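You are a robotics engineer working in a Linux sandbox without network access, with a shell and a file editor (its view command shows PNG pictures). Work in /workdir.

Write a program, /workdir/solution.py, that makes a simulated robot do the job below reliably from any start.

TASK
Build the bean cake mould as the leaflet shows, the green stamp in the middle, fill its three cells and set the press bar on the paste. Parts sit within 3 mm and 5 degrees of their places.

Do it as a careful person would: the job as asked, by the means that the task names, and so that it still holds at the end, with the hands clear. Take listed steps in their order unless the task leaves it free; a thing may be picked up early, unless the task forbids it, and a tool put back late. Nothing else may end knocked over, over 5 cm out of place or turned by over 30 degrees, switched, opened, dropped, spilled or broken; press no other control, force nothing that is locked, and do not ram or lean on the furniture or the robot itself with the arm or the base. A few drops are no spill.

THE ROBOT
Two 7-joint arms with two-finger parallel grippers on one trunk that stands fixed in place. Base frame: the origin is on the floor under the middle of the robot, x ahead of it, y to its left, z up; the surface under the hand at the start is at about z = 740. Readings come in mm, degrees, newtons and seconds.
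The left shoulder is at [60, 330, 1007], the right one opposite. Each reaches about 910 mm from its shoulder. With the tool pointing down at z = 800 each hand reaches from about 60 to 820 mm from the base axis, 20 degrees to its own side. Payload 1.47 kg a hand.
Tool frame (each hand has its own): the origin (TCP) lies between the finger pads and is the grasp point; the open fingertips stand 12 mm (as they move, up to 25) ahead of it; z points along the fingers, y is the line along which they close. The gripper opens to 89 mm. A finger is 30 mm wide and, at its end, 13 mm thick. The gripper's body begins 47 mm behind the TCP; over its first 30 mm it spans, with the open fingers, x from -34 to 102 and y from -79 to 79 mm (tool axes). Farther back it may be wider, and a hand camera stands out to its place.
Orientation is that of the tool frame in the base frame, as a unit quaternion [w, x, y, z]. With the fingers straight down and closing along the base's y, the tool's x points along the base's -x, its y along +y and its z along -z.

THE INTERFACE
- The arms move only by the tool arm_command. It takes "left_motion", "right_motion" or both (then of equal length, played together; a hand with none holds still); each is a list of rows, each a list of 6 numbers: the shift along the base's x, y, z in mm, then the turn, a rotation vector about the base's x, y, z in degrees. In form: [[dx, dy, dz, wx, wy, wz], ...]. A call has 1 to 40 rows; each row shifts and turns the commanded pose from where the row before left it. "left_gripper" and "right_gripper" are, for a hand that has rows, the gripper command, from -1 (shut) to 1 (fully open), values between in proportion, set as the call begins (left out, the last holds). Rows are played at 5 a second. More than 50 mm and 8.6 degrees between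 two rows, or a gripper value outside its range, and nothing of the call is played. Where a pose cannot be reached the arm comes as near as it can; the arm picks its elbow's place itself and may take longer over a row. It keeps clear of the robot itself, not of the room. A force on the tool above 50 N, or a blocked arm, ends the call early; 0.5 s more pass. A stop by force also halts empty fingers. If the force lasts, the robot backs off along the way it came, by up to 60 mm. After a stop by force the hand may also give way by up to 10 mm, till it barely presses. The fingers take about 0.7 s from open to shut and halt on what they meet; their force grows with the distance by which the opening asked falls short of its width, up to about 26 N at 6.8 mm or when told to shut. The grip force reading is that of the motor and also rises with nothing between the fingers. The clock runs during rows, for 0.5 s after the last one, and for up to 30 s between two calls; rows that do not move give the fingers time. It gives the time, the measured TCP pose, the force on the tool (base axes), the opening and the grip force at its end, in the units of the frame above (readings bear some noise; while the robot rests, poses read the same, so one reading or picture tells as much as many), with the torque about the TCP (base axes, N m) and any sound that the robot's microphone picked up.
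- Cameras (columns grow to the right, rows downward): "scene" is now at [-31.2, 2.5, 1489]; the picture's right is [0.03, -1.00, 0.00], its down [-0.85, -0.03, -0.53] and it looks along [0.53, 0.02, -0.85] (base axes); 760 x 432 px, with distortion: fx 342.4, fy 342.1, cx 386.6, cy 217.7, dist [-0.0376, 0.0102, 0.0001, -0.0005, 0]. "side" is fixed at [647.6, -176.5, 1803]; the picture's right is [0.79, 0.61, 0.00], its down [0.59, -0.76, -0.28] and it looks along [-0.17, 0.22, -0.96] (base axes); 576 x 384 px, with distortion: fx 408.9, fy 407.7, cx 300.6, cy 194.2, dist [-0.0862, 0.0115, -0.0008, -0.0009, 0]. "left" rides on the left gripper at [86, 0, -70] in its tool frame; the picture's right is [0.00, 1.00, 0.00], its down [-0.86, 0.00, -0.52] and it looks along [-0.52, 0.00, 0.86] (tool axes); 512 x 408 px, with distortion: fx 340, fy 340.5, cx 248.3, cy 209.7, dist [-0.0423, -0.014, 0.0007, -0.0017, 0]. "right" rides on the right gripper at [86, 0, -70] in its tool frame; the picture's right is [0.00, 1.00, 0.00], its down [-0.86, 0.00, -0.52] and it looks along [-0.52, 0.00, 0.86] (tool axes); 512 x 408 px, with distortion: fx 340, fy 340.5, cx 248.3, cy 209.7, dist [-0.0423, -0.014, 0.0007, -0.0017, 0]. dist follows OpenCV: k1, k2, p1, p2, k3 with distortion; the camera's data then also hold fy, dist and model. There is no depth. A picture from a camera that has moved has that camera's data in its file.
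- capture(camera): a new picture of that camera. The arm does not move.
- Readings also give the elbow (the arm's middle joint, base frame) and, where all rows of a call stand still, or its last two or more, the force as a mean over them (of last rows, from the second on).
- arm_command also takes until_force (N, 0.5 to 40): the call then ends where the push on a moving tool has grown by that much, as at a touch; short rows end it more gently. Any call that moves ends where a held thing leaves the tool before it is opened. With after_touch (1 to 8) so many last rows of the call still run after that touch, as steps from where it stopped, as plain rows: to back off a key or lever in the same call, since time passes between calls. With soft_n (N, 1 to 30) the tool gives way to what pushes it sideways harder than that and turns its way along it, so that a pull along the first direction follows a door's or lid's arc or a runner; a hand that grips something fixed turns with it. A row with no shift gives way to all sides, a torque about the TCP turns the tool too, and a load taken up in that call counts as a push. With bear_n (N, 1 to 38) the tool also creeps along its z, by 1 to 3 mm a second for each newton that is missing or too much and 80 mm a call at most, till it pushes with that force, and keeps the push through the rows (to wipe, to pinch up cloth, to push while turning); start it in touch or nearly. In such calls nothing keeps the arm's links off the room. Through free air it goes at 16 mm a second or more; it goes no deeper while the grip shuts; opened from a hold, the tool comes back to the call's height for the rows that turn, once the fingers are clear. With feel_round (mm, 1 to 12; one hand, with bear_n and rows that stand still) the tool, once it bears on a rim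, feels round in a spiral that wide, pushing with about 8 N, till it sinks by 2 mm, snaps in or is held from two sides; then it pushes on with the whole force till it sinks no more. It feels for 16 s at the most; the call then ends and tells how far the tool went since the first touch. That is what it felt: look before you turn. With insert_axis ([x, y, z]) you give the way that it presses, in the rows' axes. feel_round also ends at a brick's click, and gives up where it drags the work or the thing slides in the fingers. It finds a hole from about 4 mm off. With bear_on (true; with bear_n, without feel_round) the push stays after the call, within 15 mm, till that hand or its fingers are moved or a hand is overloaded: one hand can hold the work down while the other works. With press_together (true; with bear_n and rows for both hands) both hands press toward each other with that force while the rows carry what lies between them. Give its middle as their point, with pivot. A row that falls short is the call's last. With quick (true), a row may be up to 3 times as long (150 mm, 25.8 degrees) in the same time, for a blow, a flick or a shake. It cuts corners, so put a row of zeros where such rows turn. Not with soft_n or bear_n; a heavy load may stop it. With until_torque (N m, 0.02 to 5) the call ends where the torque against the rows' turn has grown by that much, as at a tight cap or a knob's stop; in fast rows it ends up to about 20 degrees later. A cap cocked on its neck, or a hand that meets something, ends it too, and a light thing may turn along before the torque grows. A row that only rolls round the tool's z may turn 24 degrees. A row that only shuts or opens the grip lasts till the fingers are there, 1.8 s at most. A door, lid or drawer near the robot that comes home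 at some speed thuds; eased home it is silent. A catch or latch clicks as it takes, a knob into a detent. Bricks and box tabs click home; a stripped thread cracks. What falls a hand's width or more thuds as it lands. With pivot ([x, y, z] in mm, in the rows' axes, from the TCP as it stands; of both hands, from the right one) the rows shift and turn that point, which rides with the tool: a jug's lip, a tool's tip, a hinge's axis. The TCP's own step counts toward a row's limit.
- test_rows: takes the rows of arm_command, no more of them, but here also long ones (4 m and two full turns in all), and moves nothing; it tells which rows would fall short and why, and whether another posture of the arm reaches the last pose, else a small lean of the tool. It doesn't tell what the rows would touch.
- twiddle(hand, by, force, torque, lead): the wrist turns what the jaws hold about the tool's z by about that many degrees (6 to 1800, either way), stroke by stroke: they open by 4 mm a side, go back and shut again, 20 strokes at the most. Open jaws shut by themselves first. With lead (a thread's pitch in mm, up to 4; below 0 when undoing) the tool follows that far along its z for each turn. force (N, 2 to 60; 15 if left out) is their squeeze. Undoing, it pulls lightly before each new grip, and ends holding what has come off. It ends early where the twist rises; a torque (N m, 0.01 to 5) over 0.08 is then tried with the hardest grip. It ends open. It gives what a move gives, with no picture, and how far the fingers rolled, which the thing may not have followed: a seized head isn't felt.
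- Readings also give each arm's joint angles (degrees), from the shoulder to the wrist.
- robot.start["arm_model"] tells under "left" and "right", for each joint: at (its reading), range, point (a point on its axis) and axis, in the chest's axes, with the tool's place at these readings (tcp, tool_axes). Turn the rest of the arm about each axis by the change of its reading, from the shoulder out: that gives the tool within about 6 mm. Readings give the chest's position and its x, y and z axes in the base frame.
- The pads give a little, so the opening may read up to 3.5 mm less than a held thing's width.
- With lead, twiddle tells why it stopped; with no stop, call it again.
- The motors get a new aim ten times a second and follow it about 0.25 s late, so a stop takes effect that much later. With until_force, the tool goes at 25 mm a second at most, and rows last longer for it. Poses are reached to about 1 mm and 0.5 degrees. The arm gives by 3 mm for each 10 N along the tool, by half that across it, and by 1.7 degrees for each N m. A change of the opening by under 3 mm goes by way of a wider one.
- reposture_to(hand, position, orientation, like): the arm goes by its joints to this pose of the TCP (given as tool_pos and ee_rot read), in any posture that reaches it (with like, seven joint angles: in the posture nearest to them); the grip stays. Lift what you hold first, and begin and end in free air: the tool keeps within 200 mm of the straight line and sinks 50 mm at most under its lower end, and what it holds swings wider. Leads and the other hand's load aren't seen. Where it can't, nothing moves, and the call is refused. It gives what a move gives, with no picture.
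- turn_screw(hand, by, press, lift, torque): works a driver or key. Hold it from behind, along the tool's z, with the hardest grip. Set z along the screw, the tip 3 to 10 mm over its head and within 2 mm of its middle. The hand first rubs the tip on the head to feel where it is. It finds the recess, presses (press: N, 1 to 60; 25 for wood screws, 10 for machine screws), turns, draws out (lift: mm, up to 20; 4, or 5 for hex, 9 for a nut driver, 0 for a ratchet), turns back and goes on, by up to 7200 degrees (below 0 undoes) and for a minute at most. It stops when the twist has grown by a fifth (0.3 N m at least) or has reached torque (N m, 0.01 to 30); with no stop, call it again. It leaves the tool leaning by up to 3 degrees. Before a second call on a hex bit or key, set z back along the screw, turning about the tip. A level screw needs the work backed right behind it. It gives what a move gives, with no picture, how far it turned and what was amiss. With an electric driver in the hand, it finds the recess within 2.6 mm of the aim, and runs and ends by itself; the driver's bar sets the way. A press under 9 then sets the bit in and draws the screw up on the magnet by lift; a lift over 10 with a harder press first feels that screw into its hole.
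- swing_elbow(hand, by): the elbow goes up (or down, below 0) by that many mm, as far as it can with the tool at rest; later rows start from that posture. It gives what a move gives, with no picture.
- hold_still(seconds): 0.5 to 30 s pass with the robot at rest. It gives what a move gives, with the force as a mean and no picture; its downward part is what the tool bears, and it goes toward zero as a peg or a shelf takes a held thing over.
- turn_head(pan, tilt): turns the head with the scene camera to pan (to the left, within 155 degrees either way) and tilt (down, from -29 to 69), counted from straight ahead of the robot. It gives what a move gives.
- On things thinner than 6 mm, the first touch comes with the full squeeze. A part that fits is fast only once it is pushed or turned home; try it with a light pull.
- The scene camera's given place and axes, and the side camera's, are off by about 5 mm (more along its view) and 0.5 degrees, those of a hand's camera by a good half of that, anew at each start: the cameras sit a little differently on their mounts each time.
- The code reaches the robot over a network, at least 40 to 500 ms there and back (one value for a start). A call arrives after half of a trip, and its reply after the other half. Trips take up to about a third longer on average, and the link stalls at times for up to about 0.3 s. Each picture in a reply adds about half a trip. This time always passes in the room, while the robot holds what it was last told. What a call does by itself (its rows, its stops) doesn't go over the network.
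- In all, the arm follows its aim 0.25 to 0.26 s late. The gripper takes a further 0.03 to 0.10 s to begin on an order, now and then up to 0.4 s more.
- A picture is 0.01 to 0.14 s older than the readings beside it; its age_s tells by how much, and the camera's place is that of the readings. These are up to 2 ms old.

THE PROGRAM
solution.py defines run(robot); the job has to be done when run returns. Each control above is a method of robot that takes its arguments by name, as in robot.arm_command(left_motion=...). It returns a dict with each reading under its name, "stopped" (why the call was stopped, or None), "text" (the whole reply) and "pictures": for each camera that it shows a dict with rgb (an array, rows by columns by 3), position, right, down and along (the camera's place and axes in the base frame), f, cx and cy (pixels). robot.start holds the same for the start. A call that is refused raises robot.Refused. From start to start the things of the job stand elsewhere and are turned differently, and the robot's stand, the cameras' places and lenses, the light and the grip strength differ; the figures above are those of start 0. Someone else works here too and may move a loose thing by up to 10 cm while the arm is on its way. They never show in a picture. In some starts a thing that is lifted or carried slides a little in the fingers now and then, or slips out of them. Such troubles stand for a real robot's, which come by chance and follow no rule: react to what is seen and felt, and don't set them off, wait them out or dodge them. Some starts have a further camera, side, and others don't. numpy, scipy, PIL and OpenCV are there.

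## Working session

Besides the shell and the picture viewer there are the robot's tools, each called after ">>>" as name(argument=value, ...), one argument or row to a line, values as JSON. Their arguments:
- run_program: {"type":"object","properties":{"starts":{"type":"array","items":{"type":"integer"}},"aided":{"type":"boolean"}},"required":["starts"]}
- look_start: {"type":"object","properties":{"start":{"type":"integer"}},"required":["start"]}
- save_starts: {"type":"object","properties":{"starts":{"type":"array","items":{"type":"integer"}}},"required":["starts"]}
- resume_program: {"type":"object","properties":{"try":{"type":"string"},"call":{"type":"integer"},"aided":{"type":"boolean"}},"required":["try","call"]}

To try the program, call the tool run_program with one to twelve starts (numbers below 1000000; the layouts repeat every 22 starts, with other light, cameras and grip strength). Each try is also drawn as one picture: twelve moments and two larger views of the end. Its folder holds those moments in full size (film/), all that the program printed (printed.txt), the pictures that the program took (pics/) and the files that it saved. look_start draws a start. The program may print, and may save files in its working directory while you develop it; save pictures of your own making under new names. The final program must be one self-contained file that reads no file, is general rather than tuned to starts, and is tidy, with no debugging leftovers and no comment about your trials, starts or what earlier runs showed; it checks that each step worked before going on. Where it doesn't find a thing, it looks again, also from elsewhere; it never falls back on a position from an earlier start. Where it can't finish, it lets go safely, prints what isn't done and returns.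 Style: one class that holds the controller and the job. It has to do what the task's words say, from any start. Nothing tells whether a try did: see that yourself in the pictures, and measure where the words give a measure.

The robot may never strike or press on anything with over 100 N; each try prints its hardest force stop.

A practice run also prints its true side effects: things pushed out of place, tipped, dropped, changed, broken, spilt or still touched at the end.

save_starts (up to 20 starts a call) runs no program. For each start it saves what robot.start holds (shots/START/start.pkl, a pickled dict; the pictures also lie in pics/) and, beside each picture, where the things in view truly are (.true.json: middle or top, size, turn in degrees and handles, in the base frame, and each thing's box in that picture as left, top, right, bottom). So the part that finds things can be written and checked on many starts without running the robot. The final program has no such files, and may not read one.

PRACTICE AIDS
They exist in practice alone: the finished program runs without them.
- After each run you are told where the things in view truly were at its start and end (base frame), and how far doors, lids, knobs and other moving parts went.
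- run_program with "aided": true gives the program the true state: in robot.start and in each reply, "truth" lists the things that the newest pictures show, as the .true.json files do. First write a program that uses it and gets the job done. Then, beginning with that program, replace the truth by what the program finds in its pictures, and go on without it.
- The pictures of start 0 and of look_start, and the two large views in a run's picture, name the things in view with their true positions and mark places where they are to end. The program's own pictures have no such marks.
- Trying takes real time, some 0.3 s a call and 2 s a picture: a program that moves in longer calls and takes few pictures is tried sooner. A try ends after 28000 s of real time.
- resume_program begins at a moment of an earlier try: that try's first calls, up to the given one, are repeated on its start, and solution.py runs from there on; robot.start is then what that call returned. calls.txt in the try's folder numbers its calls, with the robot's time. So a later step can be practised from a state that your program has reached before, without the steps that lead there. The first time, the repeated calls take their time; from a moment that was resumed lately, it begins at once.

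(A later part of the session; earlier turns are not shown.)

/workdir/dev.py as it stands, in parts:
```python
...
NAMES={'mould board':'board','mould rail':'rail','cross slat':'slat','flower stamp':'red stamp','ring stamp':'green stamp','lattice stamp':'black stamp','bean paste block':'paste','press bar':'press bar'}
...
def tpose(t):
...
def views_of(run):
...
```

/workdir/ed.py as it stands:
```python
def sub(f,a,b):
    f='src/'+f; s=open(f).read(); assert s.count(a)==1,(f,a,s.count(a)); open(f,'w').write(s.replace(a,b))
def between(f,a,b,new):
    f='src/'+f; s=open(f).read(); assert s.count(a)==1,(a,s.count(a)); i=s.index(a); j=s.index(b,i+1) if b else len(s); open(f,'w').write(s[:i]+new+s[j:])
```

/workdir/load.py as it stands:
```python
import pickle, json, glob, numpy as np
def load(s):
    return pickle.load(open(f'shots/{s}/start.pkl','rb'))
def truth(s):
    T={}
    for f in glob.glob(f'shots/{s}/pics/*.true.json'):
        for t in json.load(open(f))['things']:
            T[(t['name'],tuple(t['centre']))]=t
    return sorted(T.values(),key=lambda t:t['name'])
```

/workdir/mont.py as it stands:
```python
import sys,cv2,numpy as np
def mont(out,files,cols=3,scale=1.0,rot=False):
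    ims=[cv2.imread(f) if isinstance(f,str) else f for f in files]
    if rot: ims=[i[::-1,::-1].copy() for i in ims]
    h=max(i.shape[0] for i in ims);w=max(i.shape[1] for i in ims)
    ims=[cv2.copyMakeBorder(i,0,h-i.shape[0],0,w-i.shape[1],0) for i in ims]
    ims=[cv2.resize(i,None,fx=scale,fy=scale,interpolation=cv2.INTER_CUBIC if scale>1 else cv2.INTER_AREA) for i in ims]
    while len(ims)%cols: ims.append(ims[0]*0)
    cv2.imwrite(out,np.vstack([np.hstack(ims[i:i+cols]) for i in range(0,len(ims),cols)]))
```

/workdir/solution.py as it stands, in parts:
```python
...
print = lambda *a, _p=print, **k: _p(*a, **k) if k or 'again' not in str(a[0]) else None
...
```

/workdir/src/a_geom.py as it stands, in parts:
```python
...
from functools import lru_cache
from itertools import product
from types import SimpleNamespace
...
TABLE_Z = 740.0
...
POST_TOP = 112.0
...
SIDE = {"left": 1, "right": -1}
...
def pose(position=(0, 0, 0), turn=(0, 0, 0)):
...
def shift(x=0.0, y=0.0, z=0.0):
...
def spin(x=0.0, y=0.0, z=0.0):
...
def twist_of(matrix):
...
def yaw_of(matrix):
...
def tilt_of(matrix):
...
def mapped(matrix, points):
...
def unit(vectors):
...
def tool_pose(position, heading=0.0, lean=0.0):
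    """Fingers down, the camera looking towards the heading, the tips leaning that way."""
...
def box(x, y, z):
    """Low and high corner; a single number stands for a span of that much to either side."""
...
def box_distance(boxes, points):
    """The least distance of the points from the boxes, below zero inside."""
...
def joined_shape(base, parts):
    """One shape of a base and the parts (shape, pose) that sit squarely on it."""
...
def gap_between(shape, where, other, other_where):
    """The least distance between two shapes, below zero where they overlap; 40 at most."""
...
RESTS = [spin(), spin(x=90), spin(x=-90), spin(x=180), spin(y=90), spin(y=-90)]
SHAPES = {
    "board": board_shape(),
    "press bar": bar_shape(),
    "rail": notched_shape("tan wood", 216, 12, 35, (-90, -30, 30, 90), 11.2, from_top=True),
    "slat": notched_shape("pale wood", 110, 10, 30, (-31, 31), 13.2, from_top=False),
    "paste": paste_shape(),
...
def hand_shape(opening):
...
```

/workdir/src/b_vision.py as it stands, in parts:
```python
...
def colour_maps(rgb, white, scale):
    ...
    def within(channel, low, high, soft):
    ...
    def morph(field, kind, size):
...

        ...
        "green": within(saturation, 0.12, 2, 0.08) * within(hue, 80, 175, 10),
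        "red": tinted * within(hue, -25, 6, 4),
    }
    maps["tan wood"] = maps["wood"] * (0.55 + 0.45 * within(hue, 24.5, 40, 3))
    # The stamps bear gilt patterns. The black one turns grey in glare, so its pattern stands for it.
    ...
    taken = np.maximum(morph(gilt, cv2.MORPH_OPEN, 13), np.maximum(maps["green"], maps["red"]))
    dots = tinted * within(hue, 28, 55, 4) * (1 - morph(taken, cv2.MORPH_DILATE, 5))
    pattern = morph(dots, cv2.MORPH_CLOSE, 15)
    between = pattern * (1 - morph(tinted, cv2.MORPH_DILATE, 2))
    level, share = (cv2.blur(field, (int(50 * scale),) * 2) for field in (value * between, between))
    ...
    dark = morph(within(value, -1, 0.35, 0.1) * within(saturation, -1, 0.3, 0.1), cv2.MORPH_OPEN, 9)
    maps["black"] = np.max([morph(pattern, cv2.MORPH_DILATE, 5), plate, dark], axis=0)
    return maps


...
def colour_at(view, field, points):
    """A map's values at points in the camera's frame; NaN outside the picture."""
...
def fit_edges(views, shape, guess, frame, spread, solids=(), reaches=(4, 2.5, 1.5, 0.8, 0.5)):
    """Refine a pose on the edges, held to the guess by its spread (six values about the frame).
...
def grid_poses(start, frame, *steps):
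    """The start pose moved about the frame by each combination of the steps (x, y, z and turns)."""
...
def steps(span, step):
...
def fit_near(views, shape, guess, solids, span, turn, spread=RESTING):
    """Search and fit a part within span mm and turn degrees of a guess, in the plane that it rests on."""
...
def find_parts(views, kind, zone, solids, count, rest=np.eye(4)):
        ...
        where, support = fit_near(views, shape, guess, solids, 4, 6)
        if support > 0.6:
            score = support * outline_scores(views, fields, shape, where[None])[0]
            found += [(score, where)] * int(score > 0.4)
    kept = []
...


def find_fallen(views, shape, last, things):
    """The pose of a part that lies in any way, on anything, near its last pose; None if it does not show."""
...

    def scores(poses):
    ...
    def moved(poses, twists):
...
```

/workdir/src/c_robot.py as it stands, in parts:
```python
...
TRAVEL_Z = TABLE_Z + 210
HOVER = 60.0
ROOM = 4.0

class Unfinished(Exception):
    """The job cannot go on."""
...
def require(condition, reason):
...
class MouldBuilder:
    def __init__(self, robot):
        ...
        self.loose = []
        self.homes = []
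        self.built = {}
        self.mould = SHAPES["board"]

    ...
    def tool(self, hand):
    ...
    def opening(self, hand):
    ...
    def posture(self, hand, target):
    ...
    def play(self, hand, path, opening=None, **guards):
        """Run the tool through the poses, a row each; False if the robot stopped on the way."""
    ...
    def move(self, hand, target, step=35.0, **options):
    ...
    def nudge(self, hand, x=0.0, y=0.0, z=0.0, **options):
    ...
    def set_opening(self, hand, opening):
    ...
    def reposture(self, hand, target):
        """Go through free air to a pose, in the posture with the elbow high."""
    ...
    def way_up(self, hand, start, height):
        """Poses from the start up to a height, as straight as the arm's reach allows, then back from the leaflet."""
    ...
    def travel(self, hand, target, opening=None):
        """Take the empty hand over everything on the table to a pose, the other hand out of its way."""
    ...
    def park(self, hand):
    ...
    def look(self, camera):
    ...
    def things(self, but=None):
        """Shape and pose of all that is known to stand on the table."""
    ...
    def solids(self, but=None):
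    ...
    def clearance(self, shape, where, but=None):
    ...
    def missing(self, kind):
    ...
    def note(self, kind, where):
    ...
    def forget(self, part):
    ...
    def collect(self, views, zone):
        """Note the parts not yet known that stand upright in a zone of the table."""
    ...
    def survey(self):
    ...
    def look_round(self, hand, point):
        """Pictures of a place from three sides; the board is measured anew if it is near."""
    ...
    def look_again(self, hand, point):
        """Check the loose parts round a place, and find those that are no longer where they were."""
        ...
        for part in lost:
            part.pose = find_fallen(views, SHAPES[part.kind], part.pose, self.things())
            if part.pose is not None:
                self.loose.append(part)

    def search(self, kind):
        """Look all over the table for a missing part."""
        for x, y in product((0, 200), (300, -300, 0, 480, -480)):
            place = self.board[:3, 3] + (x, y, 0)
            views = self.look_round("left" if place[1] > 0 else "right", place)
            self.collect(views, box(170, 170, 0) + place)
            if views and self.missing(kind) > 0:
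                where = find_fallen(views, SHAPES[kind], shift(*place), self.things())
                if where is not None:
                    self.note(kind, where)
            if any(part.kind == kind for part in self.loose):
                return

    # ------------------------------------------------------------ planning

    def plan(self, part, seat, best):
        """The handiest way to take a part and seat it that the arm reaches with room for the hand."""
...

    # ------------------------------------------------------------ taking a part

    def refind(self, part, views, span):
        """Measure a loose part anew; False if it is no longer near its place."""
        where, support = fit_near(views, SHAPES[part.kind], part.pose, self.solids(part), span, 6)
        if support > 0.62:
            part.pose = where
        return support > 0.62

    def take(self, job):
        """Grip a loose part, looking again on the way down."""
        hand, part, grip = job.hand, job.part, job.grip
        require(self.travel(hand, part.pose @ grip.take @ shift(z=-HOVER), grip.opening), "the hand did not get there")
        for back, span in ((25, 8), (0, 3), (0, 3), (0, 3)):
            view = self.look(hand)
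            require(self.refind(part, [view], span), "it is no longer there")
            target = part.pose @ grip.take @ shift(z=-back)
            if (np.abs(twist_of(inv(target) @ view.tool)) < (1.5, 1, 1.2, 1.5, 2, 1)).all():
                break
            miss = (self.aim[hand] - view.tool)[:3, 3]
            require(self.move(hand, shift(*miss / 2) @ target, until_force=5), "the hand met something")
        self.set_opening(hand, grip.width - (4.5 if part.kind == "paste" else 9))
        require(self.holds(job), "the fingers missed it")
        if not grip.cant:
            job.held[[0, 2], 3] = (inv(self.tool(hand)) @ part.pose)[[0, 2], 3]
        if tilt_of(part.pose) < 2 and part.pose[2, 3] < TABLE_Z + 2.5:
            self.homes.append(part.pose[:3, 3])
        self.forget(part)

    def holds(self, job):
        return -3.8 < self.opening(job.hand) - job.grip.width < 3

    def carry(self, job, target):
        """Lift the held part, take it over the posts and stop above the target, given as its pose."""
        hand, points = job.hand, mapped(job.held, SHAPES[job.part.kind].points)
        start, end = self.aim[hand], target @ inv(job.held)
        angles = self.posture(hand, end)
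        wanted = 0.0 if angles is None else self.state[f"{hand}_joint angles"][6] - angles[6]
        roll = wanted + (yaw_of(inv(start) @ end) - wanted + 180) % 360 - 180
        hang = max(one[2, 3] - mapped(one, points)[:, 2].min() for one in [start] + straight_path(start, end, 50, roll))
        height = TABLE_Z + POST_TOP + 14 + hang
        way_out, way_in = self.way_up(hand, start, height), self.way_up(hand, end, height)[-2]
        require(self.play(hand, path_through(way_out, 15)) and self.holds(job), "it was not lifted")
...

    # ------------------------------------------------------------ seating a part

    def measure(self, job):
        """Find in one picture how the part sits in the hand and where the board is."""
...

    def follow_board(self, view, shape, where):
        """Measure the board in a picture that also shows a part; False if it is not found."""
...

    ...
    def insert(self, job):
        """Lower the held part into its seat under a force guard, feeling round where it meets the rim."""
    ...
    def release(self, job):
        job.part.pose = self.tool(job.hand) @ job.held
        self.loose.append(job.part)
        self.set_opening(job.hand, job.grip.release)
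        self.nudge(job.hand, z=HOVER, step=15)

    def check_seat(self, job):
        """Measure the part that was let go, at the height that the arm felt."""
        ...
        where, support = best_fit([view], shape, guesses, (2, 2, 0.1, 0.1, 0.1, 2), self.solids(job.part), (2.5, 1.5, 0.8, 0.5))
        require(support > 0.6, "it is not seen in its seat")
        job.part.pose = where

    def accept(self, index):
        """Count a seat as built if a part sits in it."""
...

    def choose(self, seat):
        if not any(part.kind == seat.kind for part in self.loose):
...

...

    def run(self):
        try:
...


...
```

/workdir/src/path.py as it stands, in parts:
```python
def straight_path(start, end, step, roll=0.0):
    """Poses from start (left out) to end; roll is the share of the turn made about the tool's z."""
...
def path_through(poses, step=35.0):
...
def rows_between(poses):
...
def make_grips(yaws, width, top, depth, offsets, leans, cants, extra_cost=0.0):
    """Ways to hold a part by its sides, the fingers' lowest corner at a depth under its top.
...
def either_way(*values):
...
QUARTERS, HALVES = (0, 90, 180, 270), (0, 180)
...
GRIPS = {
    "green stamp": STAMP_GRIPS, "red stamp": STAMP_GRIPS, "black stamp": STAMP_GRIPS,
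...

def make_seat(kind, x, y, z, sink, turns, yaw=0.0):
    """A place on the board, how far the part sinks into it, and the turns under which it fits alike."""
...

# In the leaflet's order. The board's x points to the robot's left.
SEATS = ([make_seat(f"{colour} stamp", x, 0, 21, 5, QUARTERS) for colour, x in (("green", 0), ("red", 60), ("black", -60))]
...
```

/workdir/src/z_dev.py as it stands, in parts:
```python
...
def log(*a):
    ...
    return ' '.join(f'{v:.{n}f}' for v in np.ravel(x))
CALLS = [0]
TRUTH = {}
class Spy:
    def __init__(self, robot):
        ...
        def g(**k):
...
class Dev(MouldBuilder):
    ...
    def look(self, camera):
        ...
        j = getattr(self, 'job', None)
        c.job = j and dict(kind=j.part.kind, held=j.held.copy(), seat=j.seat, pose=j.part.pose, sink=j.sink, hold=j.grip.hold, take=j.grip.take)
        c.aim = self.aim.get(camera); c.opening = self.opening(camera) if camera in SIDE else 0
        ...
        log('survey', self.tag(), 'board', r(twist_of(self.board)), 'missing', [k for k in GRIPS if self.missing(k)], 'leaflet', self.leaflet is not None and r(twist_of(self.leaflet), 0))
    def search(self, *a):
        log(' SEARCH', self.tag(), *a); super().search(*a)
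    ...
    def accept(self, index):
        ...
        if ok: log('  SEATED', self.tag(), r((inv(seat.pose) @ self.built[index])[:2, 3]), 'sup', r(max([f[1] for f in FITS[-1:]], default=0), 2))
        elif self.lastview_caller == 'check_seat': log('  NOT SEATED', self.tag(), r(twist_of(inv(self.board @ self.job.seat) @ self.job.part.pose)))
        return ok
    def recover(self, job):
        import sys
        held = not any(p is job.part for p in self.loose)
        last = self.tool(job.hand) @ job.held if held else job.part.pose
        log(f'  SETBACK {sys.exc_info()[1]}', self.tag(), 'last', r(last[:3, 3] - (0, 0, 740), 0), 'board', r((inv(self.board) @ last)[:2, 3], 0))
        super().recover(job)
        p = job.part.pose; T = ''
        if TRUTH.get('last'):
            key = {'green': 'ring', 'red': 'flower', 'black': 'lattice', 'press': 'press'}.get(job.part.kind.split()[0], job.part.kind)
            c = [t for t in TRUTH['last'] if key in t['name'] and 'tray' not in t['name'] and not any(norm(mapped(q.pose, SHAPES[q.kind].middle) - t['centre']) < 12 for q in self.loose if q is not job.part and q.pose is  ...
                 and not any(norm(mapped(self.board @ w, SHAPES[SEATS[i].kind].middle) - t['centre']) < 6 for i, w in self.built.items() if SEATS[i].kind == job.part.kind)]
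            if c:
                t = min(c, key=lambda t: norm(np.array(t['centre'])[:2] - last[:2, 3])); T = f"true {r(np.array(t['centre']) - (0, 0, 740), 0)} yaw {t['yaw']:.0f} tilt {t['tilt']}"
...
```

```bash
cd /workdir && cat > x1.py <<'E'

def run(robot):
    m=MouldBuilder(robot)
    def rep(tag):
        print(tag,m.tool('left')[:3,3].round(0),m.tool('right')[:3,3].round(0),m.state['right_wrist_force'],[l[:200] for l in m.state['text'].split('\n') if not l.startswith(('left_','right_','chest','head','time','left joints allow','right joints allow'))])
    for h in SIDE: m.park(h)
    P=(480,0,1020)
    for name,L,R,ol,orr in (
        ('opposed',tool_pose(P,-90,90)@spin(z=45)@shift(z=-20),tool_pose(P,90,90)@spin(z=45)@shift(z=-20),47,56),
        ('square',shift(20)@tool_pose(P,-90,45)@spin(z=0)@shift(z=-10),shift(-25)@tool_pose(P,90,45)@spin(z=90)@shift(z=-10),30,19)):
        print(name,'model gap',gap_between(hand_shape(ol),L,hand_shape(orr),R))
        print(m.reposture('left',L@shift(z=-100)),m.reposture('right',R@shift(z=-100)))
        m.move('left',L,opening=ol); rep('L')
        m.set_opening('right',orr)
        print(robot.test_rows(right_motion=rows_between([m.aim['right']]+straight_path(m.aim['right'],R,10)))['text'][:400])
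        ok=m.move('right',R,10,until_force=5); rep('R'); print(ok,R[:3,3].round(0))
        robot.capture(camera='right'); robot.capture(camera='scene')
        m.move('right',R@shift(z=-100)); m.move('left',L@shift(z=-100))
E
cat src/a_geom.py src/b_vision.py src/path.py src/c_robot.py x1.py > solution.py
```

```text
(no output)
```

>>> run_program(
  starts=[8],
  aided=true,
)

```text
start 8: the program ran to its end; ended at 43 s after 24 calls; force stops 0; side effects: none; picture: runs/016_start8/film.png
truly, at the start (base frame, mm): mould board middle [521.0, 24.0, 796.0], turned -92.0 degrees; mould rail middle [468.0, 313.0, 757.0], turned -103.0 degrees; mould rail middle [529.0, 378.0, 757.0], turned -94.0 degrees; cross slat middle [829.0, 399.0, 755.0], turned 171.0 degrees; cross slat middle [650.0, 383.0, 755.0], turned -104.0 degrees; cross slat middle [691.0, 174.0, 755.0], turned 172.0 degrees; cross slat middle [712.0, 246.0, 755.0], turned 179.0 degrees; flower stamp middle [483.0, -296.0, 748.0], turned -175.0 degrees; ring stamp middle [489.0, -192.0, 748.0], turned -14.0 degrees; lattice stamp middle [491.0, -376.0, 748.0], turned 176.0 degrees; bean paste block middle [705.0, -386.0, 757.0], turned 40.0 degrees; bean paste block middle [827.0, -259.0, 757.0], turned 25.0 degrees; bean paste block middle [742.0, -237.0, 757.0], turned -167.0 degrees; press bar middle [702.0, -1.0, 765.0], turned -95.0 degrees; paste tray middle [609.0, -270.0, 744.0], turned -90.0 degrees
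truly, at the end (base frame, mm): mould board middle [521.0, 24.0, 796.0], turned -92.0 degrees; mould rail middle [468.0, 313.0, 757.0], turned -103.0 degrees; mould rail middle [529.0, 378.0, 757.0], turned -94.0 degrees; cross slat middle [829.0, 399.0, 755.0], turned 171.0 degrees; cross slat middle [650.0, 383.0, 755.0], turned -104.0 degrees; cross slat middle [691.0, 174.0, 755.0], turned 172.0 degrees; cross slat middle [712.0, 246.0, 755.0], turned 179.0 degrees; flower stamp middle [483.0, -296.0, 748.0], turned -175.0 degrees; ring stamp middle [489.0, -192.0, 748.0], turned -14.0 degrees; lattice stamp middle [491.0, -376.0, 748.0], turned 176.0 degrees; bean paste block middle [705.0, -386.0, 757.0], turned 40.0 degrees; bean paste block middle [827.0, -259.0, 757.0], turned 25.0 degrees; bean paste block middle [742.0, -237.0, 757.0], turned -167.0 degrees; press bar middle [702.0, -1.0, 765.0], turned -95.0 degrees; paste tray middle [609.0, -270.0, 744.0], turned -90.0 degrees
opposed model gap 15.532224567008813
True True
L [ 482.   20. 1019.] [ 479. -120. 1020.] [0.0, -0.1, -0.2] []
every row is in reach
R [ 481.   20. 1019.] [ 479.  -20. 1020.] [0.1, -0.3, 0.0] []
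True [ 480.  -20. 1020.]
square model gap 0.9999999999999929
True True
L [ 500.    7. 1027.] [ 456.  -78. 1098.] [-0.6, -0.4, 0.4] []
every row is in reach
R [ 500.    6. 1027.] [ 455.   -6. 1027.] [-1.1, -0.3, 0.0] []
True [ 455.   -7. 1027.]
```

```bash
cd /workdir && for d in runs/014* runs/015*; do echo "== $d"; grep -n -B7 -E "left the tool|thud|slipped|not lifted|not carried" $d/log.txt | grep -E "TAKE|left the tool|thud|SETBACK|took" | cut -c1-170 | sed 's/^[0-9]*[-:] *//'; done; python3 sm.py '014*' | grep -o "[a-z]*[LR]v[0-9/lc-]*: SLIDE([^)]*)" | tr '\n' ' '
```

```text
== runs/014_start22
== runs/014_start23
TAKE slat left #200 v63 t=342 at 679 159 740 20 cost 32.9 tilt 24 cant 0 cam 20 -> 1
took True #209 v66 open 10.1 held 0.5 0.0 -0.8 -0.0 -0.0 -0.0
#210 arm_command: stopped in row 10 (left hand): the held thing left the tool; the commanded pose is now the measured one
== runs/014_start24
TAKE black stamp right #105 v31 t=182 at 463 -466 740 56 cost 0.3 tilt 0 cant 0 cam 56 -> 89
took True #115 v34 open 46.5 held -0.2 0.0 1.2 0.0 0.0 0.0
#122 arm_command: stopped in row 1 (right hand): the held thing left the tool; the commanded pose is now the measured one
== runs/014_start25
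== runs/014_start26
== runs/014_start27
TAKE paste right #337 v110 t=663 at 473 -382 739 85 cost 7.3 tilt 0 cant 0 cam 85 -> 89
took True #347 v113 open 41.7 held 1.3 0.0 -0.6 0.0 0.0 0.0
#348 arm_command: stopped in row 9 (right hand): the held thing left the tool; the commanded pose is now the measured one
== runs/015_start23
== runs/015_start24
TAKE green stamp right #59 v15 t=98 at 467 -328 740 71 cost 0.4 tilt 0 cant 0 cam -109 -> -91
took True #68 v18 open 47.0 held -0.0 0.0 -0.3 0.0 0.0 0.0
#73 arm_command: heard: thud | stopped in row 4 (right hand): the held thing left the tool; the commanded pose is now the measured one
SETBACK it slipped out #73 v19 last 488 -112 90 board 0 0
TAKE black stamp right #134 v40 t=258 at 464 -466 740 56 cost 0.3 tilt 0 cant 0 cam 56 -> 89
took True #143 v43 open 47.2 held 0.0 0.0 0.6 0.0 0.0 0.0
#146 arm_command: heard: thud | stopped in row 20 (right hand): the held thing left the tool; the commanded pose is now the measured one
SETBACK it was not carried over #146 v43 last 487 -169 126 board -57 1
TAKE rail left #206 v63 t=401 at 704 164 740 173 cost 2.9 tilt 0 cant 0 cam -7 -> -91
took True #217 v67 open 12.0 held 0.2 0.0 -0.2 0.0 0.0 0.0
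#218 arm_command: heard: thud | stopped in row 14 (left hand): the held thing left the tool; the commanded pose is now the measured one
SETBACK it was not lifted #218 v67 last 656 162 128 board 281 -166
TAKE paste right #394 v124 t=761 at 660 -475 740 18 cost 6.7 tilt 0 cant 0 cam 18 -> 89
took True #403 v127 open 41.9 held 0.4 0.0 -0.2 0.0 0.0 0.0
#404 arm_command: stopped in row 8 (right hand): the held thing left the tool; the commanded pose is now the measured one
SETBACK it was not lifted #404 v127 last 661 -475 93 board -358 -182
== runs/015_start26
== runs/015_start27
TAKE black stamp right #105 v31 t=198 at 658 -284 740 30 cost 3.0 tilt 0 cant 0 cam 120 -> 87
took True #116 v35 open 47.3 held 0.4 0.0 -0.7 0.0 0.0 0.0
#117 arm_command: heard: thud
SETBACK it was not lifted #117 v35 last 546 -284 127 board -259 -93
== runs/015_start28
== runs/015_start29
slatLv55/l24: SLIDE(v59 -4,-2,-2) railLv39: SLIDE(v43 -1,4,0) railLv47: SLIDE(v51 0,4,-0) slatLv67/l24: SLIDE(v75 -1,3,1) pasteRv94: SLIDE(v98 0,5,0) 
```

```bash
cd /workdir && export OMP_NUM_THREADS=1 && cat > t17.py <<'E'
from dev import *
import os
for d in sorted(glob.glob('runs/01[45]*')):
    run=os.path.basename(d); V=views_of(run); last={}; out=[]
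    prev=None
    for i,v in enumerate(V):
        for t in v.truth or []:
            if t['name'] in('mould board','paste tray'):
                c=np.array(t['centre'])
                if t['name'] in last and norm(c-last[t['name']][0])>5:
                    j=last[t['name']][1]
                    out.append((t['name'],j,V[j].caller,V[j].tool[:3,3].round(0),i,v.caller,v.tool[:3,3].round(0),(c-last[t['name']][0]),len(v.built)))
                last[t['name']]=(c,i)
    print(run,out)
E
python3 t17.py; for d in runs/014*; do grep -E "NOTAKE|refind False|took False" $d/log.txt | head -3; done; ls runs/015_start27; head -30 runs/015_start27/printed.txt | cut -c1-300
```

```text
014_start22 []
014_start23 []
014_start24 []
014_start25 []
014_start26 [('mould board', 3, 'look_from', array([572., 124., 929.]), 4, 'look_from', array([475.,   7., 914.]), array([30., -5.,  0.]), 0)]
014_start27 []
015_start23 []
015_start24 [('mould board', 2, 'look_from', array([ 526., -120.,  955.]), 3, 'look_from', array([544., -15., 931.]), array([-40.,  -7.,   0.]), 0)]
015_start26 []
015_start27 []
015_start28 []
015_start29 []
  refind False 0.0 0.0 0.0 -0.0 sup 0.58
  took False #361 v116 open 33.7 held 0.0 0.0 0.0 0.0 0.0 0.0
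  refind False -0.0 0.0 0.0 0.0 sup 0.60
  took False #202 v63 open 19.4 held 0.0 0.0 0.0 0.0 0.0 -0.0
  took False #203 v63 open 19.4 held -0.0 0.0 0.0 -0.0 -0.0 -0.0
  took False #204 v63 open 19.4 held 0.0 0.0 0.0 0.0 0.0 0.0
brief.txt
calls.txt
film
film.png
log.txt
pics
printed.txt
solution.py
views.pkl
Not done: no black stamp was found that a hand can take.
```

```bash
cd /workdir && export OMP_NUM_THREADS=1 && cat > e.py <<'E'
from ed import *
# ---- vision
sub('b_vision.py','''        "red": tinted * within(hue, -25, 6, 4),
''','''        "red": tinted * within(hue, -25, 6, 4),
        "gilt": tinted * within(hue, 28, 55, 4),
''')
sub('b_vision.py','''    dots = tinted * within(hue, 28, 55, 4) * (1 - morph(taken, cv2.MORPH_DILATE, 5))
    pattern = morph(dots, cv2.MORPH_CLOSE, 15)
''','''    pattern = morph(maps["gilt"] * (1 - morph(taken, cv2.MORPH_DILATE, 5)), cv2.MORPH_CLOSE, 15)
''')
sub('b_vision.py','''    maps["black"] = np.max([morph(pattern, cv2.MORPH_DILATE, 5), plate, dark], axis=0)
''','''    grey = 0.2 * within(value, -1, 0.8, 0.1) * (1 - tinted)
    maps["black"] = np.max([morph(pattern, cv2.MORPH_DILATE, 5), plate, dark, grey], axis=0)
''')
sub('b_vision.py','''def find_fallen(views''','''def face_agrees(views, shape, where):
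    """For a stamp, whether its gilt pattern shows just if the pose has it face up."""
    if shape.colour not in ("green", "red", "black") or abs(where[2, 2]) < 0.5:
        return True
    face = mapped(where, np.array(list(product(steps(16, 2), steps(16, 2), [14]))))
    gilt = np.array([colour_at(view, view.maps["gilt"], mapped(inv(view.pose), face)) for view in views])
    return (np.nansum(gilt) > 0.08 * np.isfinite(gilt).sum()) == (where[2, 2] > 0)


def find_fallen(views''')
sub('b_vision.py','''        if support > 0.6:
            found.append((support + 0.5 * scores(where[None])[0], where))
''','''        if shape.colour == "yellow" and where[2, 2] < -0.3:
            where = moved(where[None], np.array([[0, 0, 0, 180, 0, 0]]))[0]
        if support > 0.6 and face_agrees(views, shape, where):
            found.append((support + 0.5 * scores(where[None])[0], where))
''')
# ---- grips
sub('path.py','''def make_seat(''','''def all_round_grips(blocks, widths):
    """Ways to take a part that rests on any side, by one of its blocks, across one of the widths."""
    grips = []
    for block, rest, yaw in product(blocks, RESTS, QUARTERS):
        frame = shift(*block.mean(0)) @ inv(rest) @ spin(z=yaw)
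        _, width, height = np.abs(frame[:3, :3].T @ np.ptp(block, axis=0)).round()
        if width in widths:
            for grip in make_grips([0], width, height, min(height - 2, 17), [0], either_way(15, 30, 45), either_way(12)):
                grip.hold, grip.take = (frame @ shift(z=-height / 2) @ tool for tool in (grip.hold, grip.take))
                grips.append(grip)
    return grips


ANY_GRIPS = {
    **{kind: all_round_grips([SHAPES[kind].hull], [47]) for kind in GRIPS if "stamp" in kind},
    "rail": all_round_grips([box((x - 20, x + 20), 6, (0, 35)) for x in (-60, 0, 60)], (12, 35)),
    "slat": all_round_grips([box((x - 15, x + 15), 5, (0, 30)) for x in (-40, 0, 40)], (10, 30)),
    "paste": all_round_grips([SHAPES["paste"].hull], (34, 42)),
    "press bar": all_round_grips([box((x - 22, x + 22), 22, (0, 26)) for x in (-60, 60)], (26, 44)),
}


def make_seat(''')
# ---- planner
between('c_robot.py','''    def plan(self, part, seat, best):''','''    # ------------------------------------------------------------ taking a part''','''    def effort(self, part, hand, grip, target=None):
        """The cost of taking a part, or of setting it at a target (infinite without reach or room); the wrist's roll."""
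        cost = 0.0
        if target is None:
            tool, shape, rise = part.pose @ grip.take, hand_shape(grip.opening), HOVER
            poses = [tool @ shift(z=-back) for back in (0, 15, 35, HOVER)]
            poses += [shift(z=40) @ poses[0], shift(z=40) @ poses[-1]]
            cost += grip.cost + max(0.0, -SIDE[hand] * part.pose[1, 3]) / 5
            cost += sum(15 * abs(tool[:3, 1] @ old[:3, 1]) * (tool[:3, 2] @ old[:3, 2]) ** 8 for old in part.failed)
        else:
            tool, shape, rise = target @ grip.hold, hand_shape(grip.release), 85
            poses = [shift(z=up) @ tool for up in (0, 15, 35, HOVER)]
        angles = self.posture(hand, tool) if tool[2, 2] < -0.45 else None
        if angles is None or self.posture(hand, shift(z=rise) @ tool) is None:
            return np.inf, 0.0
        room = ROOM
        for one in poses:
            room = min(room, self.clearance(shape, one, part))
            if room < 0.5:
                return np.inf, 0.0
        return cost + abs(angles[2]) / 5 + max(0, 55 - angles[3]) / 3 + 5 * (ROOM - room), angles[6]

    def plan(self, part, seat, best):
        """The handiest way to take a part and seat it, if it is better than the best so far."""
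        for grip, hand in product(sorted(GRIPS[part.kind], key=lambda one: one.cost), SIDE):
            if grip.cost + max(0.0, -SIDE[hand] * part.pose[1, 3]) / 5 < best.cost:
                taking, roll = self.effort(part, hand, grip)
                for place in (seat.pose @ spin(z=turn) for turn in seat.turns if taking < best.cost):
                    setting, end_roll = self.effort(part, hand, grip, self.board @ place)
                    cost = taking + setting + abs(roll - end_roll) / 20
                    if cost < best.cost:
                        best = make_job(part, hand, grip, cost, place, seat.sink)
        return best

    def plan_rescue(self, part, seat):
        """For a part that cannot be seated as it lies: to set it down upright first, or to pass it to the other hand."""
        def feasible(jobs):
            return sorted((job for job in jobs if job.cost < np.inf), key=lambda job: job.cost)

        takes = feasible(make_job(part, hand, grip, self.effort(part, hand, grip)[0])
                         for grip, hand in product(ANY_GRIPS[part.kind], SIDE))
        for job in takes:
            if job.grip.hold[2, 2] < -0.8 and self.free_place(job) is not None:
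                return job
        seats = feasible(make_job(part, hand, grip, grip.cost + self.effort(part, hand, grip, self.board @ place)[0],
                                  place, seat.sink)
                         for grip, hand, place in product(GRIPS[part.kind], SIDE, (seat.pose @ spin(z=t) for t in seat.turns))
                         if takes and not grip.cant)
        for helper, job in sorted(product(takes, seats), key=lambda pair: pair[0].cost + pair[1].cost):
            job.meeting = self.meeting(helper, job) if helper.hand != job.hand else None
            if job.meeting is not None:
                job.helper = helper
                return job
        return None

    def meeting(self, helper, job):
        """A pose over the board at which the part can pass from the helper's hand to the other, or None."""
        first, second = (hand_shape(one.grip.opening) for one in (helper, job))
        for back, other_back in ((0, 0), (20, 0), (0, 20), (45, 0), (0, 45)):
            if gap_between(first, helper.grip.hold @ shift(z=-back), second, job.grip.hold @ shift(z=-other_back)) < 4:
                return None
        across = unit(helper.grip.hold[:3, 2] - job.grip.hold[:3, 2])
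        facing_pose = np.eye(4)
        facing_pose[:3, :3] = Rotation.align_vectors([(0, -SIDE[helper.hand], 0)], [across])[0].as_matrix()
        best, least = None, np.inf
        for turn in range(0, 360, 20):
            where = shift(*self.board[:2, 3], MEETING_Z) @ spin(y=turn) @ facing_pose
            postures = [self.posture(one.hand, where @ one.grip.hold @ shift(z=-back))
                        for one in (helper, job) for back in (0, STAND_OFF)]
            if all(angles is not None for angles in postures):
                strain = np.abs(np.array(postures)[:, [2, 4, 6]] * (2, 1, 1)).max()
                if strain < least and min(self.clearance(first, where @ one.grip.hold) for one in (helper, job)) > 20:
                    best, least = where, strain
        return best

    def free_place(self, job):
        """A pose for the held part, upright, at a free place of the table where a part stood before; or None."""
        part = job.part
        homes = sorted(self.homes[::-1], key=lambda home: home.kind != part.kind)
        for home, turn in product(homes, (0, 180, 90, 270, 45, 225, 135, 315)):
            target = shift(*home.pose[:2, 3], TABLE_Z) @ spin(z=yaw_of(home.pose) + turn)
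            if (self.clearance(SHAPES[part.kind], shift(z=10) @ target, part) > 10
                    and self.effort(part, job.hand, job.grip, target)[0] < 20):
                return target
        return None

''')
sub('path.py','''# In the leaflet's order.''','''def make_job(part=None, hand=None, grip=None, cost=np.inf, seat=None, sink=0):
    """One trip of a hand with a part: to a seat (its pose on the board) or, without one, to a free place."""
    return SimpleNamespace(part=part, hand=hand, grip=grip, cost=cost, seat=seat, sink=sink,
                           held=grip and inv(grip.hold), helper=None)


# In the leaflet's order.''')
sub('c_robot.py','''HOVER = 60.0
''','''MEETING_Z = TABLE_Z + 240
HOVER = 60.0
STAND_OFF = 150.0
''')
sub('c_robot.py','''        self.homes = []
''','''        self.homes = []
        self.holder = None
''')
between('c_robot.py','''    def refind(self''','''    # ------------------------------------------------------------ seating a part''','''    def refind(self, part, views, span):
        """Measure a loose part anew; False if it is no longer near its place."""
        where, support = fit_near(views, SHAPES[part.kind], part.pose, self.solids(part), span, 6)
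        found = support > (0.52 if len(views) == 1 else 0.62)
        part.pose = where if found else part.pose
        return found

    def take(self, job):
        """Grip a loose part where it lies."""
        part = job.part
        above = part.pose @ job.grip.take @ shift(z=-HOVER)
        require(self.travel(job.hand, above, job.grip.opening), "the hand did not get there")
        self.grasp(job)
        if tilt_of(part.pose) < 2 and part.pose[2, 3] < TABLE_Z + 2.5:
            self.homes.append(SimpleNamespace(kind=part.kind, pose=part.pose))
        job.origin = part.pose
        self.forget(part)

    def grasp(self, job):
        """Bring the open fingers round the part, looking again on the way, and close them."""
        hand, part, grip = job.hand, job.part, job.grip
        for back, span in ((25, 8), (0, 3), (0, 3), (0, 3)):
            require(job.helper or self.refind(part, [self.look(hand)], span), "it is no longer there")
            target = part.pose @ grip.take @ shift(z=-back)
            if (np.abs(twist_of(inv(target) @ self.tool(hand))) < (1.5, 1, 1.2, 1.5, 2, 1)).all():
                break
            miss = (self.aim[hand] - self.tool(hand))[:3, 3]
            require(self.move(hand, shift(*miss / 2) @ target, until_force=5), "the hand met something")
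        self.set_opening(hand, grip.width - (4.5 if part.kind == "paste" else 9))
        require(self.holds(job), "the fingers missed it")
        if not grip.cant:
            job.held[[0, 2], 3] = (inv(self.tool(hand)) @ part.pose)[[0, 2], 3]
        self.holder = job

    def hand_over(self, job):
        """The helper takes the part as it lies and holds it out; the job's hand takes it by its upper side."""
        helper, hand = job.helper, job.hand
        self.take(helper)
        self.carry(helper, job.meeting)
        self.measure_held(helper)
        self.move(helper.hand, job.meeting @ inv(helper.held), 15)
        self.measure_held(helper)
        job.part.pose, job.origin = self.tool(helper.hand) @ helper.held, None
        self.parked.discard(hand)
        tool = job.part.pose @ job.grip.take
        require(self.reposture(hand, tool @ shift(z=-STAND_OFF))
                and self.move(hand, tool @ shift(z=-HOVER), opening=job.grip.opening), "the hand did not get there")
        self.measure_held(helper)
        job.part.pose = self.tool(helper.hand) @ helper.held
        self.grasp(job)
        self.withdraw(helper, STAND_OFF)
        self.park(helper.hand)

    def withdraw(self, job, distance):
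        self.set_opening(job.hand, max(job.grip.opening, self.opening(job.hand)))
        self.move(job.hand, self.aim[job.hand] @ shift(z=-distance), 15)

    def holds(self, job):
        return -3.8 < self.opening(job.hand) - job.grip.width < 3

    def carry(self, job, target):
        """Lift the held part, take it over the posts and stop above the target, given as its pose."""
        hand = job.hand
        points = np.r_[mapped(job.held, SHAPES[job.part.kind].points), hand_shape(job.grip.release).points]
        start, end = self.aim[hand], target @ inv(job.held)
        angles = self.posture(hand, end)
        wanted = 0.0 if angles is None else self.state[f"{hand}_joint angles"][6] - angles[6]
        roll = wanted + (yaw_of(inv(start) @ end) - wanted + 180) % 360 - 180
        hang = max(one[2, 3] - mapped(one, points)[:, 2].min() for one in [start] + straight_path(start, end, 50, roll))
        height = TABLE_Z + POST_TOP + 14 + hang
        way_out, way_in = self.way_up(hand, start, height), self.way_up(hand, end, height)[-2]
        require(self.play(hand, path_through(way_out, 15)) and self.holds(job), "it was not lifted")
        across = straight_path(self.aim[hand], way_in, 15, roll)
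        rows = rows_between([self.aim[hand]] + across[len(across) // 40::len(across) // 40 + 1])
        steep = min(-start[2, 2], -end[2, 2]) > 0.6
        if steep and "short" not in self.robot.test_rows(**{f"{hand}_motion": rows})["text"]:
            arrived = self.play(hand, across)
        else:
            safe = [shift(z=max(0, height + 55 - one[2, 3])) @ one for one in (self.aim[hand], way_in)]
            arrived = self.move(hand, safe[0], 15) and self.reposture(hand, safe[1]) and self.move(hand, way_in, 15)
        require(arrived and self.holds(job), "it was not carried over")

    def put_down(self, job):
        """Set the held part upright on a free place, else back where it was, else down where it is."""
        hand, shape = job.hand, SHAPES[job.part.kind]
        target = self.free_place(job)
        target = job.origin if target is None else target
        if target is not None:
            self.carry(job, target)
            self.measure_held(job)
            self.move(hand, shift(z=15) @ target @ inv(job.held), 15, until_force=4)
        lowest = mapped(self.tool(hand) @ job.held, shape.points)[:, 2].min()
        self.nudge(hand, z=TABLE_Z - 4 - lowest, step=3, until_force=4)
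        require(self.holds(job), "it slipped out")

''')
between('c_robot.py','''    def measure(self, job):''','''    def follow_board(''','''    def measure_held(self, job):
        """Find how the part sits in the hand; gives the picture."""
        require(self.holds(job), "it slipped out")
        view, shape = self.look(job.hand), SHAPES[job.part.kind]
        spread, guess = (3, 0.5, 3, 0.1, 3, 0.3), view.tool @ job.held
        mould = [(self.board, self.mould.boxes, -0.5)]
        fits = [fit_edges([view], shape, guess, view.tool, spread, mould, reaches)
                for reaches in ((1.0, 0.8, 0.5, 0.5), (2.5, 1.5, 0.8, 0.5, 0.5))]
        where, support = max(fits, key=lambda fit: fit[1])
        if support < 0.85:
            slides = grid_poses(guess, view.tool, steps(8, 4), 0, (0, 4, 8), 0, steps(8, 8), 0)
            fits = [fit_edges([view], shape, slid, view.tool, spread, mould, (2.5, 1.5, 0.8, 0.5)) for slid in slides]
            where, support = max(fits + [(where, support + 0.1)], key=lambda fit: fit[1])
        if support > 0.7:
            job.held = inv(view.tool) @ where
        return view

    def measure(self, job):
        """Find in one picture how the part sits in the hand and where the board is."""
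        view = self.measure_held(job)
        require(self.follow_board(view, SHAPES[job.part.kind], view.tool @ job.held), "the board is not where it was")

''')
sub('c_robot.py','''        self.loose.append(job.part)
        self.set_opening(job.hand, job.grip.release)''','''        self.loose.append(job.part)
        self.holder = None
        self.set_opening(job.hand, job.grip.release)''')
sub('c_robot.py','''require(support > 0.6, "it is not seen in its seat")''','''require(support > 0.52, "it is not seen in its seat")''')
sub('c_robot.py','''            part.pose = find_fallen(views, SHAPES[part.kind], part.pose, self.things())
            if part.pose is not None:
                self.loose.append(part)
''','''            part.pose, part.failed = find_fallen(views, SHAPES[part.kind], part.pose, self.things()), []
            if part.pose is not None:
                self.loose.append(part)
''')
between('c_robot.py','''    def search(self, kind):''','''    # ------------------------------------------------------------ planning''','''    def search(self, kind):
        """Look all over the table for a missing part; yields after each place."""
        for x, y in product((0, 200), (300, -300, 0, 480, -480)):
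            place = self.board[:3, 3] + (x, y, 0)
            views = self.look_round("left" if place[1] > 0 else "right", place)
            self.collect(views, box(170, 170, 0) + place)
            if views and self.missing(kind) > 0:
                where = find_fallen(views, SHAPES[kind], shift(*place), self.things())
                if where is not None:
                    self.note(kind, where)
            yield

''')
between('c_robot.py','''    def choose(self, seat):''','''    def run(self):''','''    def on_board(self, part):
        return box_distance(np.array([box(150, 80, 200)]), mapped(inv(self.board) @ part.pose, SHAPES[part.kind].points)) < 0

    def choose(self, seat):
        """The next trip for a seat. A part that lies on the board comes first; one that no hand can take is sought anew."""
        for _ in chain([None], self.search(seat.kind)):
            parts = sorted((part for part in self.loose if part.kind == seat.kind), key=lambda part: part.pose[0, 3])
            parts, job = [part for part in parts if self.on_board(part)] or parts, make_job()
            for part in parts:
                job = self.plan(part, seat, job)
            if job.part:
                return job
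            for part in parts:
                job = self.plan_rescue(part, seat)
                if job:
                    return job
                self.forget(part)
        raise Unfinished(f"no {seat.kind} was found that a hand can take")

    def recover(self, job):
        """Free the hands after a setback and find out where the part is."""
        holder, part = self.holder, job.part
        part.failed.append(part.pose @ (job.helper or job).grip.take)
        for one in (job, job.helper):
            if one and one is not holder and one.hand not in self.parked and one.part is part:
                self.withdraw(one, STAND_OFF if holder else 35)
                if holder:
                    self.park(one.hand)
        if holder:
            with suppress(Setback):
                if self.holds(holder):
                    self.put_down(holder)
            self.release(holder)
        self.look_again((holder or job.helper or job).hand, part.pose[:3, 3])

    def work(self, job):
        if job.helper:
            self.hand_over(job)
        else:
            self.take(job)
        if job.seat is None:
            self.put_down(job)
            self.release(job)
            self.look_again(job.hand, job.part.pose[:3, 3])
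        else:
            self.carry(job, self.board @ job.seat)
            self.insert(job)
            self.release(job)
            self.check_seat(job)

    def fill(self, index):
        for attempt in range(12):
            job = self.choose(SEATS[index])
            try:
                self.work(job)
            except Setback as setback:
                print(f"The {job.part.kind} is tried again: {setback}.")
                self.recover(job)
            if self.accept(index):
                return
        raise Unfinished(f"the {SEATS[index].kind} could not be seated")

''')
sub('c_robot.py',' and one.part is part:',':')
sub('a_geom.py','from itertools import product','from itertools import chain, product')
E
python3 e.py; cat t5.py
```

```text
from dev import *
exec(open('src/c_robot.py').read(),globals())
class R: pass
for s in map(int,sys.argv[1:]):
    r=R(); r.start=load.load(s); b=MouldBuilder(r)
    views,T,_=survey(s)
    tb=tpose([t for t in T if t['name']=='mould board'][0])
    b.board=tb if tb[1,0]>0 else tb@spin(z=180)
    b.leaflet=tpose([t for t in T if t['name']=='leaflet'][0])@spin(z=90)@shift(-96.5-6)
    seen=set()
    for t in T:
        k=NAMES.get(t['name'])
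        if k and k!='board' and not any(norm(tpose(t)[:2,3]-p.pose[:2,3])<3 for p in b.loose): b.loose.append(SimpleNamespace(number=len(b.loose),kind=k,pose=tpose(t),failed=[]))
    t0=time.time(); o=[]
    for i,seat in enumerate(SEATS):
        job=None
        for p in sorted(b.loose,key=lambda p:p.pose[0,3]): job=b.plan(p,seat,job) if p.kind==seat.kind else job
        if job is None: o.append(f'NONE{[p.pose[:2,3] for p in b.loose if p.kind==seat.kind]}')
        else:
            g=job.grip; o.append(f'{job.hand[0]}{job.cost:.0f}'+(f'/l{180-tilt_of(g.hold):.0f}' if tilt_of(g.hold)<179 else '')+(f'/c{g.cant}' if g.cant else '')); b.loose.remove(job.part)
        b.built[i]=seat.pose; b.mould=joined_shape(SHAPES['board'],[(SHAPES[SEATS[i].kind],w) for i,w in b.built.items()])
    print(s,' '.join(o),round(time.time()-t0),flush=True)
```

```bash
cd /workdir && export OMP_NUM_THREADS=1 && cat > e.py <<'E'
from ed import *
sub('path.py','held=grip and inv(grip.hold), helper=None)','held=grip and inv(grip.hold), origin=None, helper=None, meeting=None)')
between('z_dev.py','''        c.job = j and''','''        c.aim =''','''        j = self.holder or j
        c.job = j and dict(kind=j.part.kind, held=j.held.copy(), seat=j.seat, pose=j.part.pose, sink=j.sink, hold=j.grip.hold, take=j.grip.take)
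        if c.caller == 'measure_held' and traceback.extract_stack()[-4].name == 'measure': c.caller = 'measure'
        if c.caller == 'grasp': c.caller = 'take'
''')
between('z_dev.py','''    def search(self, *a):''','''    def refind(''','''    def search(self, kind):
        for _ in super().search(kind):
            log(' SEARCH', self.tag(), kind, [r(twist_of(p.pose), 0) for p in self.loose if p.kind == kind]); yield
    def plan_rescue(self, part, seat):
        t = time.process_time(); job = super().plan_rescue(part, seat)
        log(' RESCUE', 'none' if job is None else 'handover' if job.helper else 'putdown', f'{time.process_time() - t:.0f}s')
        return job
    def take(self, job):
        self.job = job; g = job.grip
        t = job.part.pose @ g.take
        log(f'TAKE {job.part.kind} {job.hand} {self.tag()} t={self.state["time_s"]:.0f} at', r(twist_of(job.part.pose)[[0, 1, 2, 5]], 0), 'cost', r(job.cost), 'tilt', r(180 - tilt_of(g.hold), 0), 'cant', g.cant, 'cam', r(yaw_of(t), 0), 'tool tilt', r(180 - tilt_of(t), 0))
        super().take(job)
        log('  took True', self.tag(), 'open', self.opening(job.hand), 'held', r(twist_of(job.held @ g.hold)))
        self.countdown = None
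        n = len(self.built)
        if n not in self.dropped and self.rng.random() < DROP.get(job.part.kind.split()[-1], 0):
            self.countdown = int(self.rng.integers(*DROP_ROWS))
        self.dropped.add(n)
    countdown = None
    def play(self, hand, path, opening=None, **guards):
        if self.countdown is None or not self.holder or opening is not None: return super().play(hand, path, opening, **guards)
        if self.countdown >= len(path) and not guards:
            self.countdown -= len(path); return super().play(hand, path, opening, **guards)
        n, self.countdown = self.countdown, None
        if not guards: super().play(hand, path[:n])
        if DROP_TILT:
            for k in range(8):
                t = shift(z=DROP_RISE) @ self.aim[hand] @ (spin(y=self.rng.uniform(40, 100) * self.rng.choice([-1, 1])) if self.holder.grip.width > 20 else spin(x=self.rng.uniform(15, 40) * self.rng.choice([-1, 1])))
                if self.posture(hand, t) is not None and self.clearance(hand_shape(60), t) > 10:
                    self.nudge(hand, z=DROP_RISE); self.move(hand, t); break
        w = self.holder.grip.width
        log('  DROP', r((self.tool(hand) @ self.holder.held)[2, 3] - 740, 0))
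        self.set_opening(hand, w + 25); self.set_opening(hand, w - 9)
        return False
    def hand_over(self, job):
        super().hand_over(job); self.job = job
        log('  HANDED', self.tag(), job.hand, 'open', self.opening(job.hand), 'held', r(twist_of(job.held @ job.grip.hold)))
    def measure_held(self, job):
        FITS.clear(); v = super().measure_held(job)
        if traceback.extract_stack()[-2].name != 'measure': log('  inhand', self.tag(), r(twist_of(job.held @ job.grip.hold)), f'sup {max(f[1] for f in FITS):.2f}')
        return v
''')
sub('z_dev.py','''        elif self.lastview_caller == 'check_seat':''','''        elif self.lastview_caller == 'check_seat' and self.job.seat is not None:''')
sub('z_dev.py','''        held = not any(p is job.part for p in self.loose)
        last = self.tool(job.hand) @ job.held if held else job.part.pose
''','''        h = self.holder; self.countdown = None
        last = self.tool(h.hand) @ h.held if h else job.part.pose
''')
sub('z_dev.py','''        super().recover(job)
''','''        super().recover(job)
        self.found(job, last)
    def work(self, job):
        super().work(job)
        if job.seat is None: self.found(job, job.part.pose if job.part.pose is not None else job.origin)
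    def found(self, job, last):
''')
sub('z_dev.py','''    def run(self):
''','''    def run(self):
        self.rng = np.random.default_rng(int(abs(sum(self.state['left_tool_pos'] + self.state['right_tool_pos']) * 10)) + SEED); self.dropped = set()
''')
sub('z_dev.py','''CALLS = [0]
''','''CALLS = [0]
DROP, DROP_ROWS, DROP_TILT, DROP_RISE, SEED = {}, (6, 32), False, 0, 0
''')
E
python3 e.py; cat > mk.sh <<'E'
cat src/a_geom.py src/b_vision.py src/path.py src/c_robot.py src/z_dev.py > solution.py
[ -n "$1" ] && echo "$1" >> solution.py
python3 -m py_compile solution.py
E
cat > t18.py <<'E'
from dev import *
exec(open('src/c_robot.py').read(),globals())
class R: pass
rng=np.random.default_rng(1)
for s in map(int,sys.argv[1:]):
    r=R(); r.start=load.load(s); b=MouldBuilder(r)
    views,T,_=survey(s)
    tb=tpose([t for t in T if t['name']=='mould board'][0])
    b.board=tb if tb[1,0]>0 else tb@spin(z=180)
    b.leaflet=tpose([t for t in T if t['name']=='leaflet'][0])@spin(z=90)@shift(-96.5-6)
    for t in T:
        k=NAMES.get(t['name'])
        if k and k!='board' and not any(norm(tpose(t)[:2,3]-p.pose[:2,3])<3 for p in b.loose): b.note(k,tpose(t))
    for i,seat in enumerate(SEATS):
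        t0=time.time(); job=b.choose(seat); p=job.part; t1=time.time()
        b.homes.append(SimpleNamespace(kind=p.kind,pose=p.pose)); sh=SHAPES[p.kind]
        rests={'stamp':[3,1],'rail':[1,3],'slat':[2,3],'paste':[1],'bar':[1,3]}[p.kind.split()[-1]]
        o=[]
        for k in rests if i in (0,3,5,6,7,9,12) else []:
            w=spin(z=yaw_of(p.pose)+rng.uniform(-20,20))@RESTS[k]; pts=mapped(w,sh.points)
            w=shift(*p.pose[:2,3]-mapped(w,sh.middle)[:2],TABLE_Z-pts[:,2].min())@w
            old=p.pose; p.pose=w; t2=time.time(); j=b.plan(p,seat,make_job()); t3=time.time()
            j=j if j.part else b.plan_rescue(p,seat); p.pose=old
            o.append(f'r{k}:'+('NONE' if j is None else f'H{j.helper.hand[0]}{j.helper.cost:.0f}+{j.cost:.0f}' if j.helper else f'P{j.cost:.0f}' if j.seat is None else 'direct')+f' {t3-t2:.0f}+{time.time()-t3:.0f}s')
        print(s,p.kind,job.hand[0],round(job.cost),f'{t1-t0:.0f}s',*o,flush=True)
        b.forget(p); b.built[i]=seat.pose; b.mould=joined_shape(SHAPES['board'],[(SHAPES[SEATS[i].kind],w) for i,w in b.built.items()])
E
(python3 t18.py 8 > o1.txt 2>&1 & python3 t18.py 3 > o2.txt 2>&1; wait); cat o1.txt o2.txt
```

```text
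8 green stamp r 0 1s r3:Hr0+0 0+12s r1:P30 0+3s
8 red stamp r 2 0s
8 black stamp r 2 0s
8 rail l 2 0s r1:Hl0+0 0+10s r3:Hl0+0 0+10s
8 rail l 3 0s
8 slat l 31 9s r2:Hl0+30 0+15s r3:Hl0+30 0+15s
8 slat l 33 7s r2:Hl0+29 1+15s r3:Hl0+29 0+16s
8 slat l 1 0s r2:Hl0+0 2+21s r3:Hl0+0 0+20s
8 slat l 16 0s
8 paste r 6 2s r1:Hr0+5 0+11s
8 paste r 8 1s
8 paste r 20 0s
8 press bar r 7 0s r1:Hr0+0 0+9s r3:Hr0+0 0+10s
3 green stamp r 5 0s r3:Hr0+0 0+11s r1:P31 0+2s
3 red stamp r 0 0s
3 black stamp r 0 0s
3 rail l 2 0s r1:Hl0+0 0+13s r3:Hl0+0 0+15s
3 rail l 7 0s
3 slat l 33 11s r2:Hl0+29 1+18s r3:Hl0+29 0+18s
3 slat l 33 7s r2:Hl0+29 0+16s r3:Hl0+29 0+17s
3 slat l 4 0s r2:Hl0+0 0+22s r3:Hl0+0 0+26s
3 slat l 73 1s
3 paste r 7 2s r1:Hr0+5 0+10s
3 paste r 8 1s
3 paste r 23 0s
3 press bar r 18 0s r1:Hr9+0 0+8s r3:Hr9+0 0+8s
```

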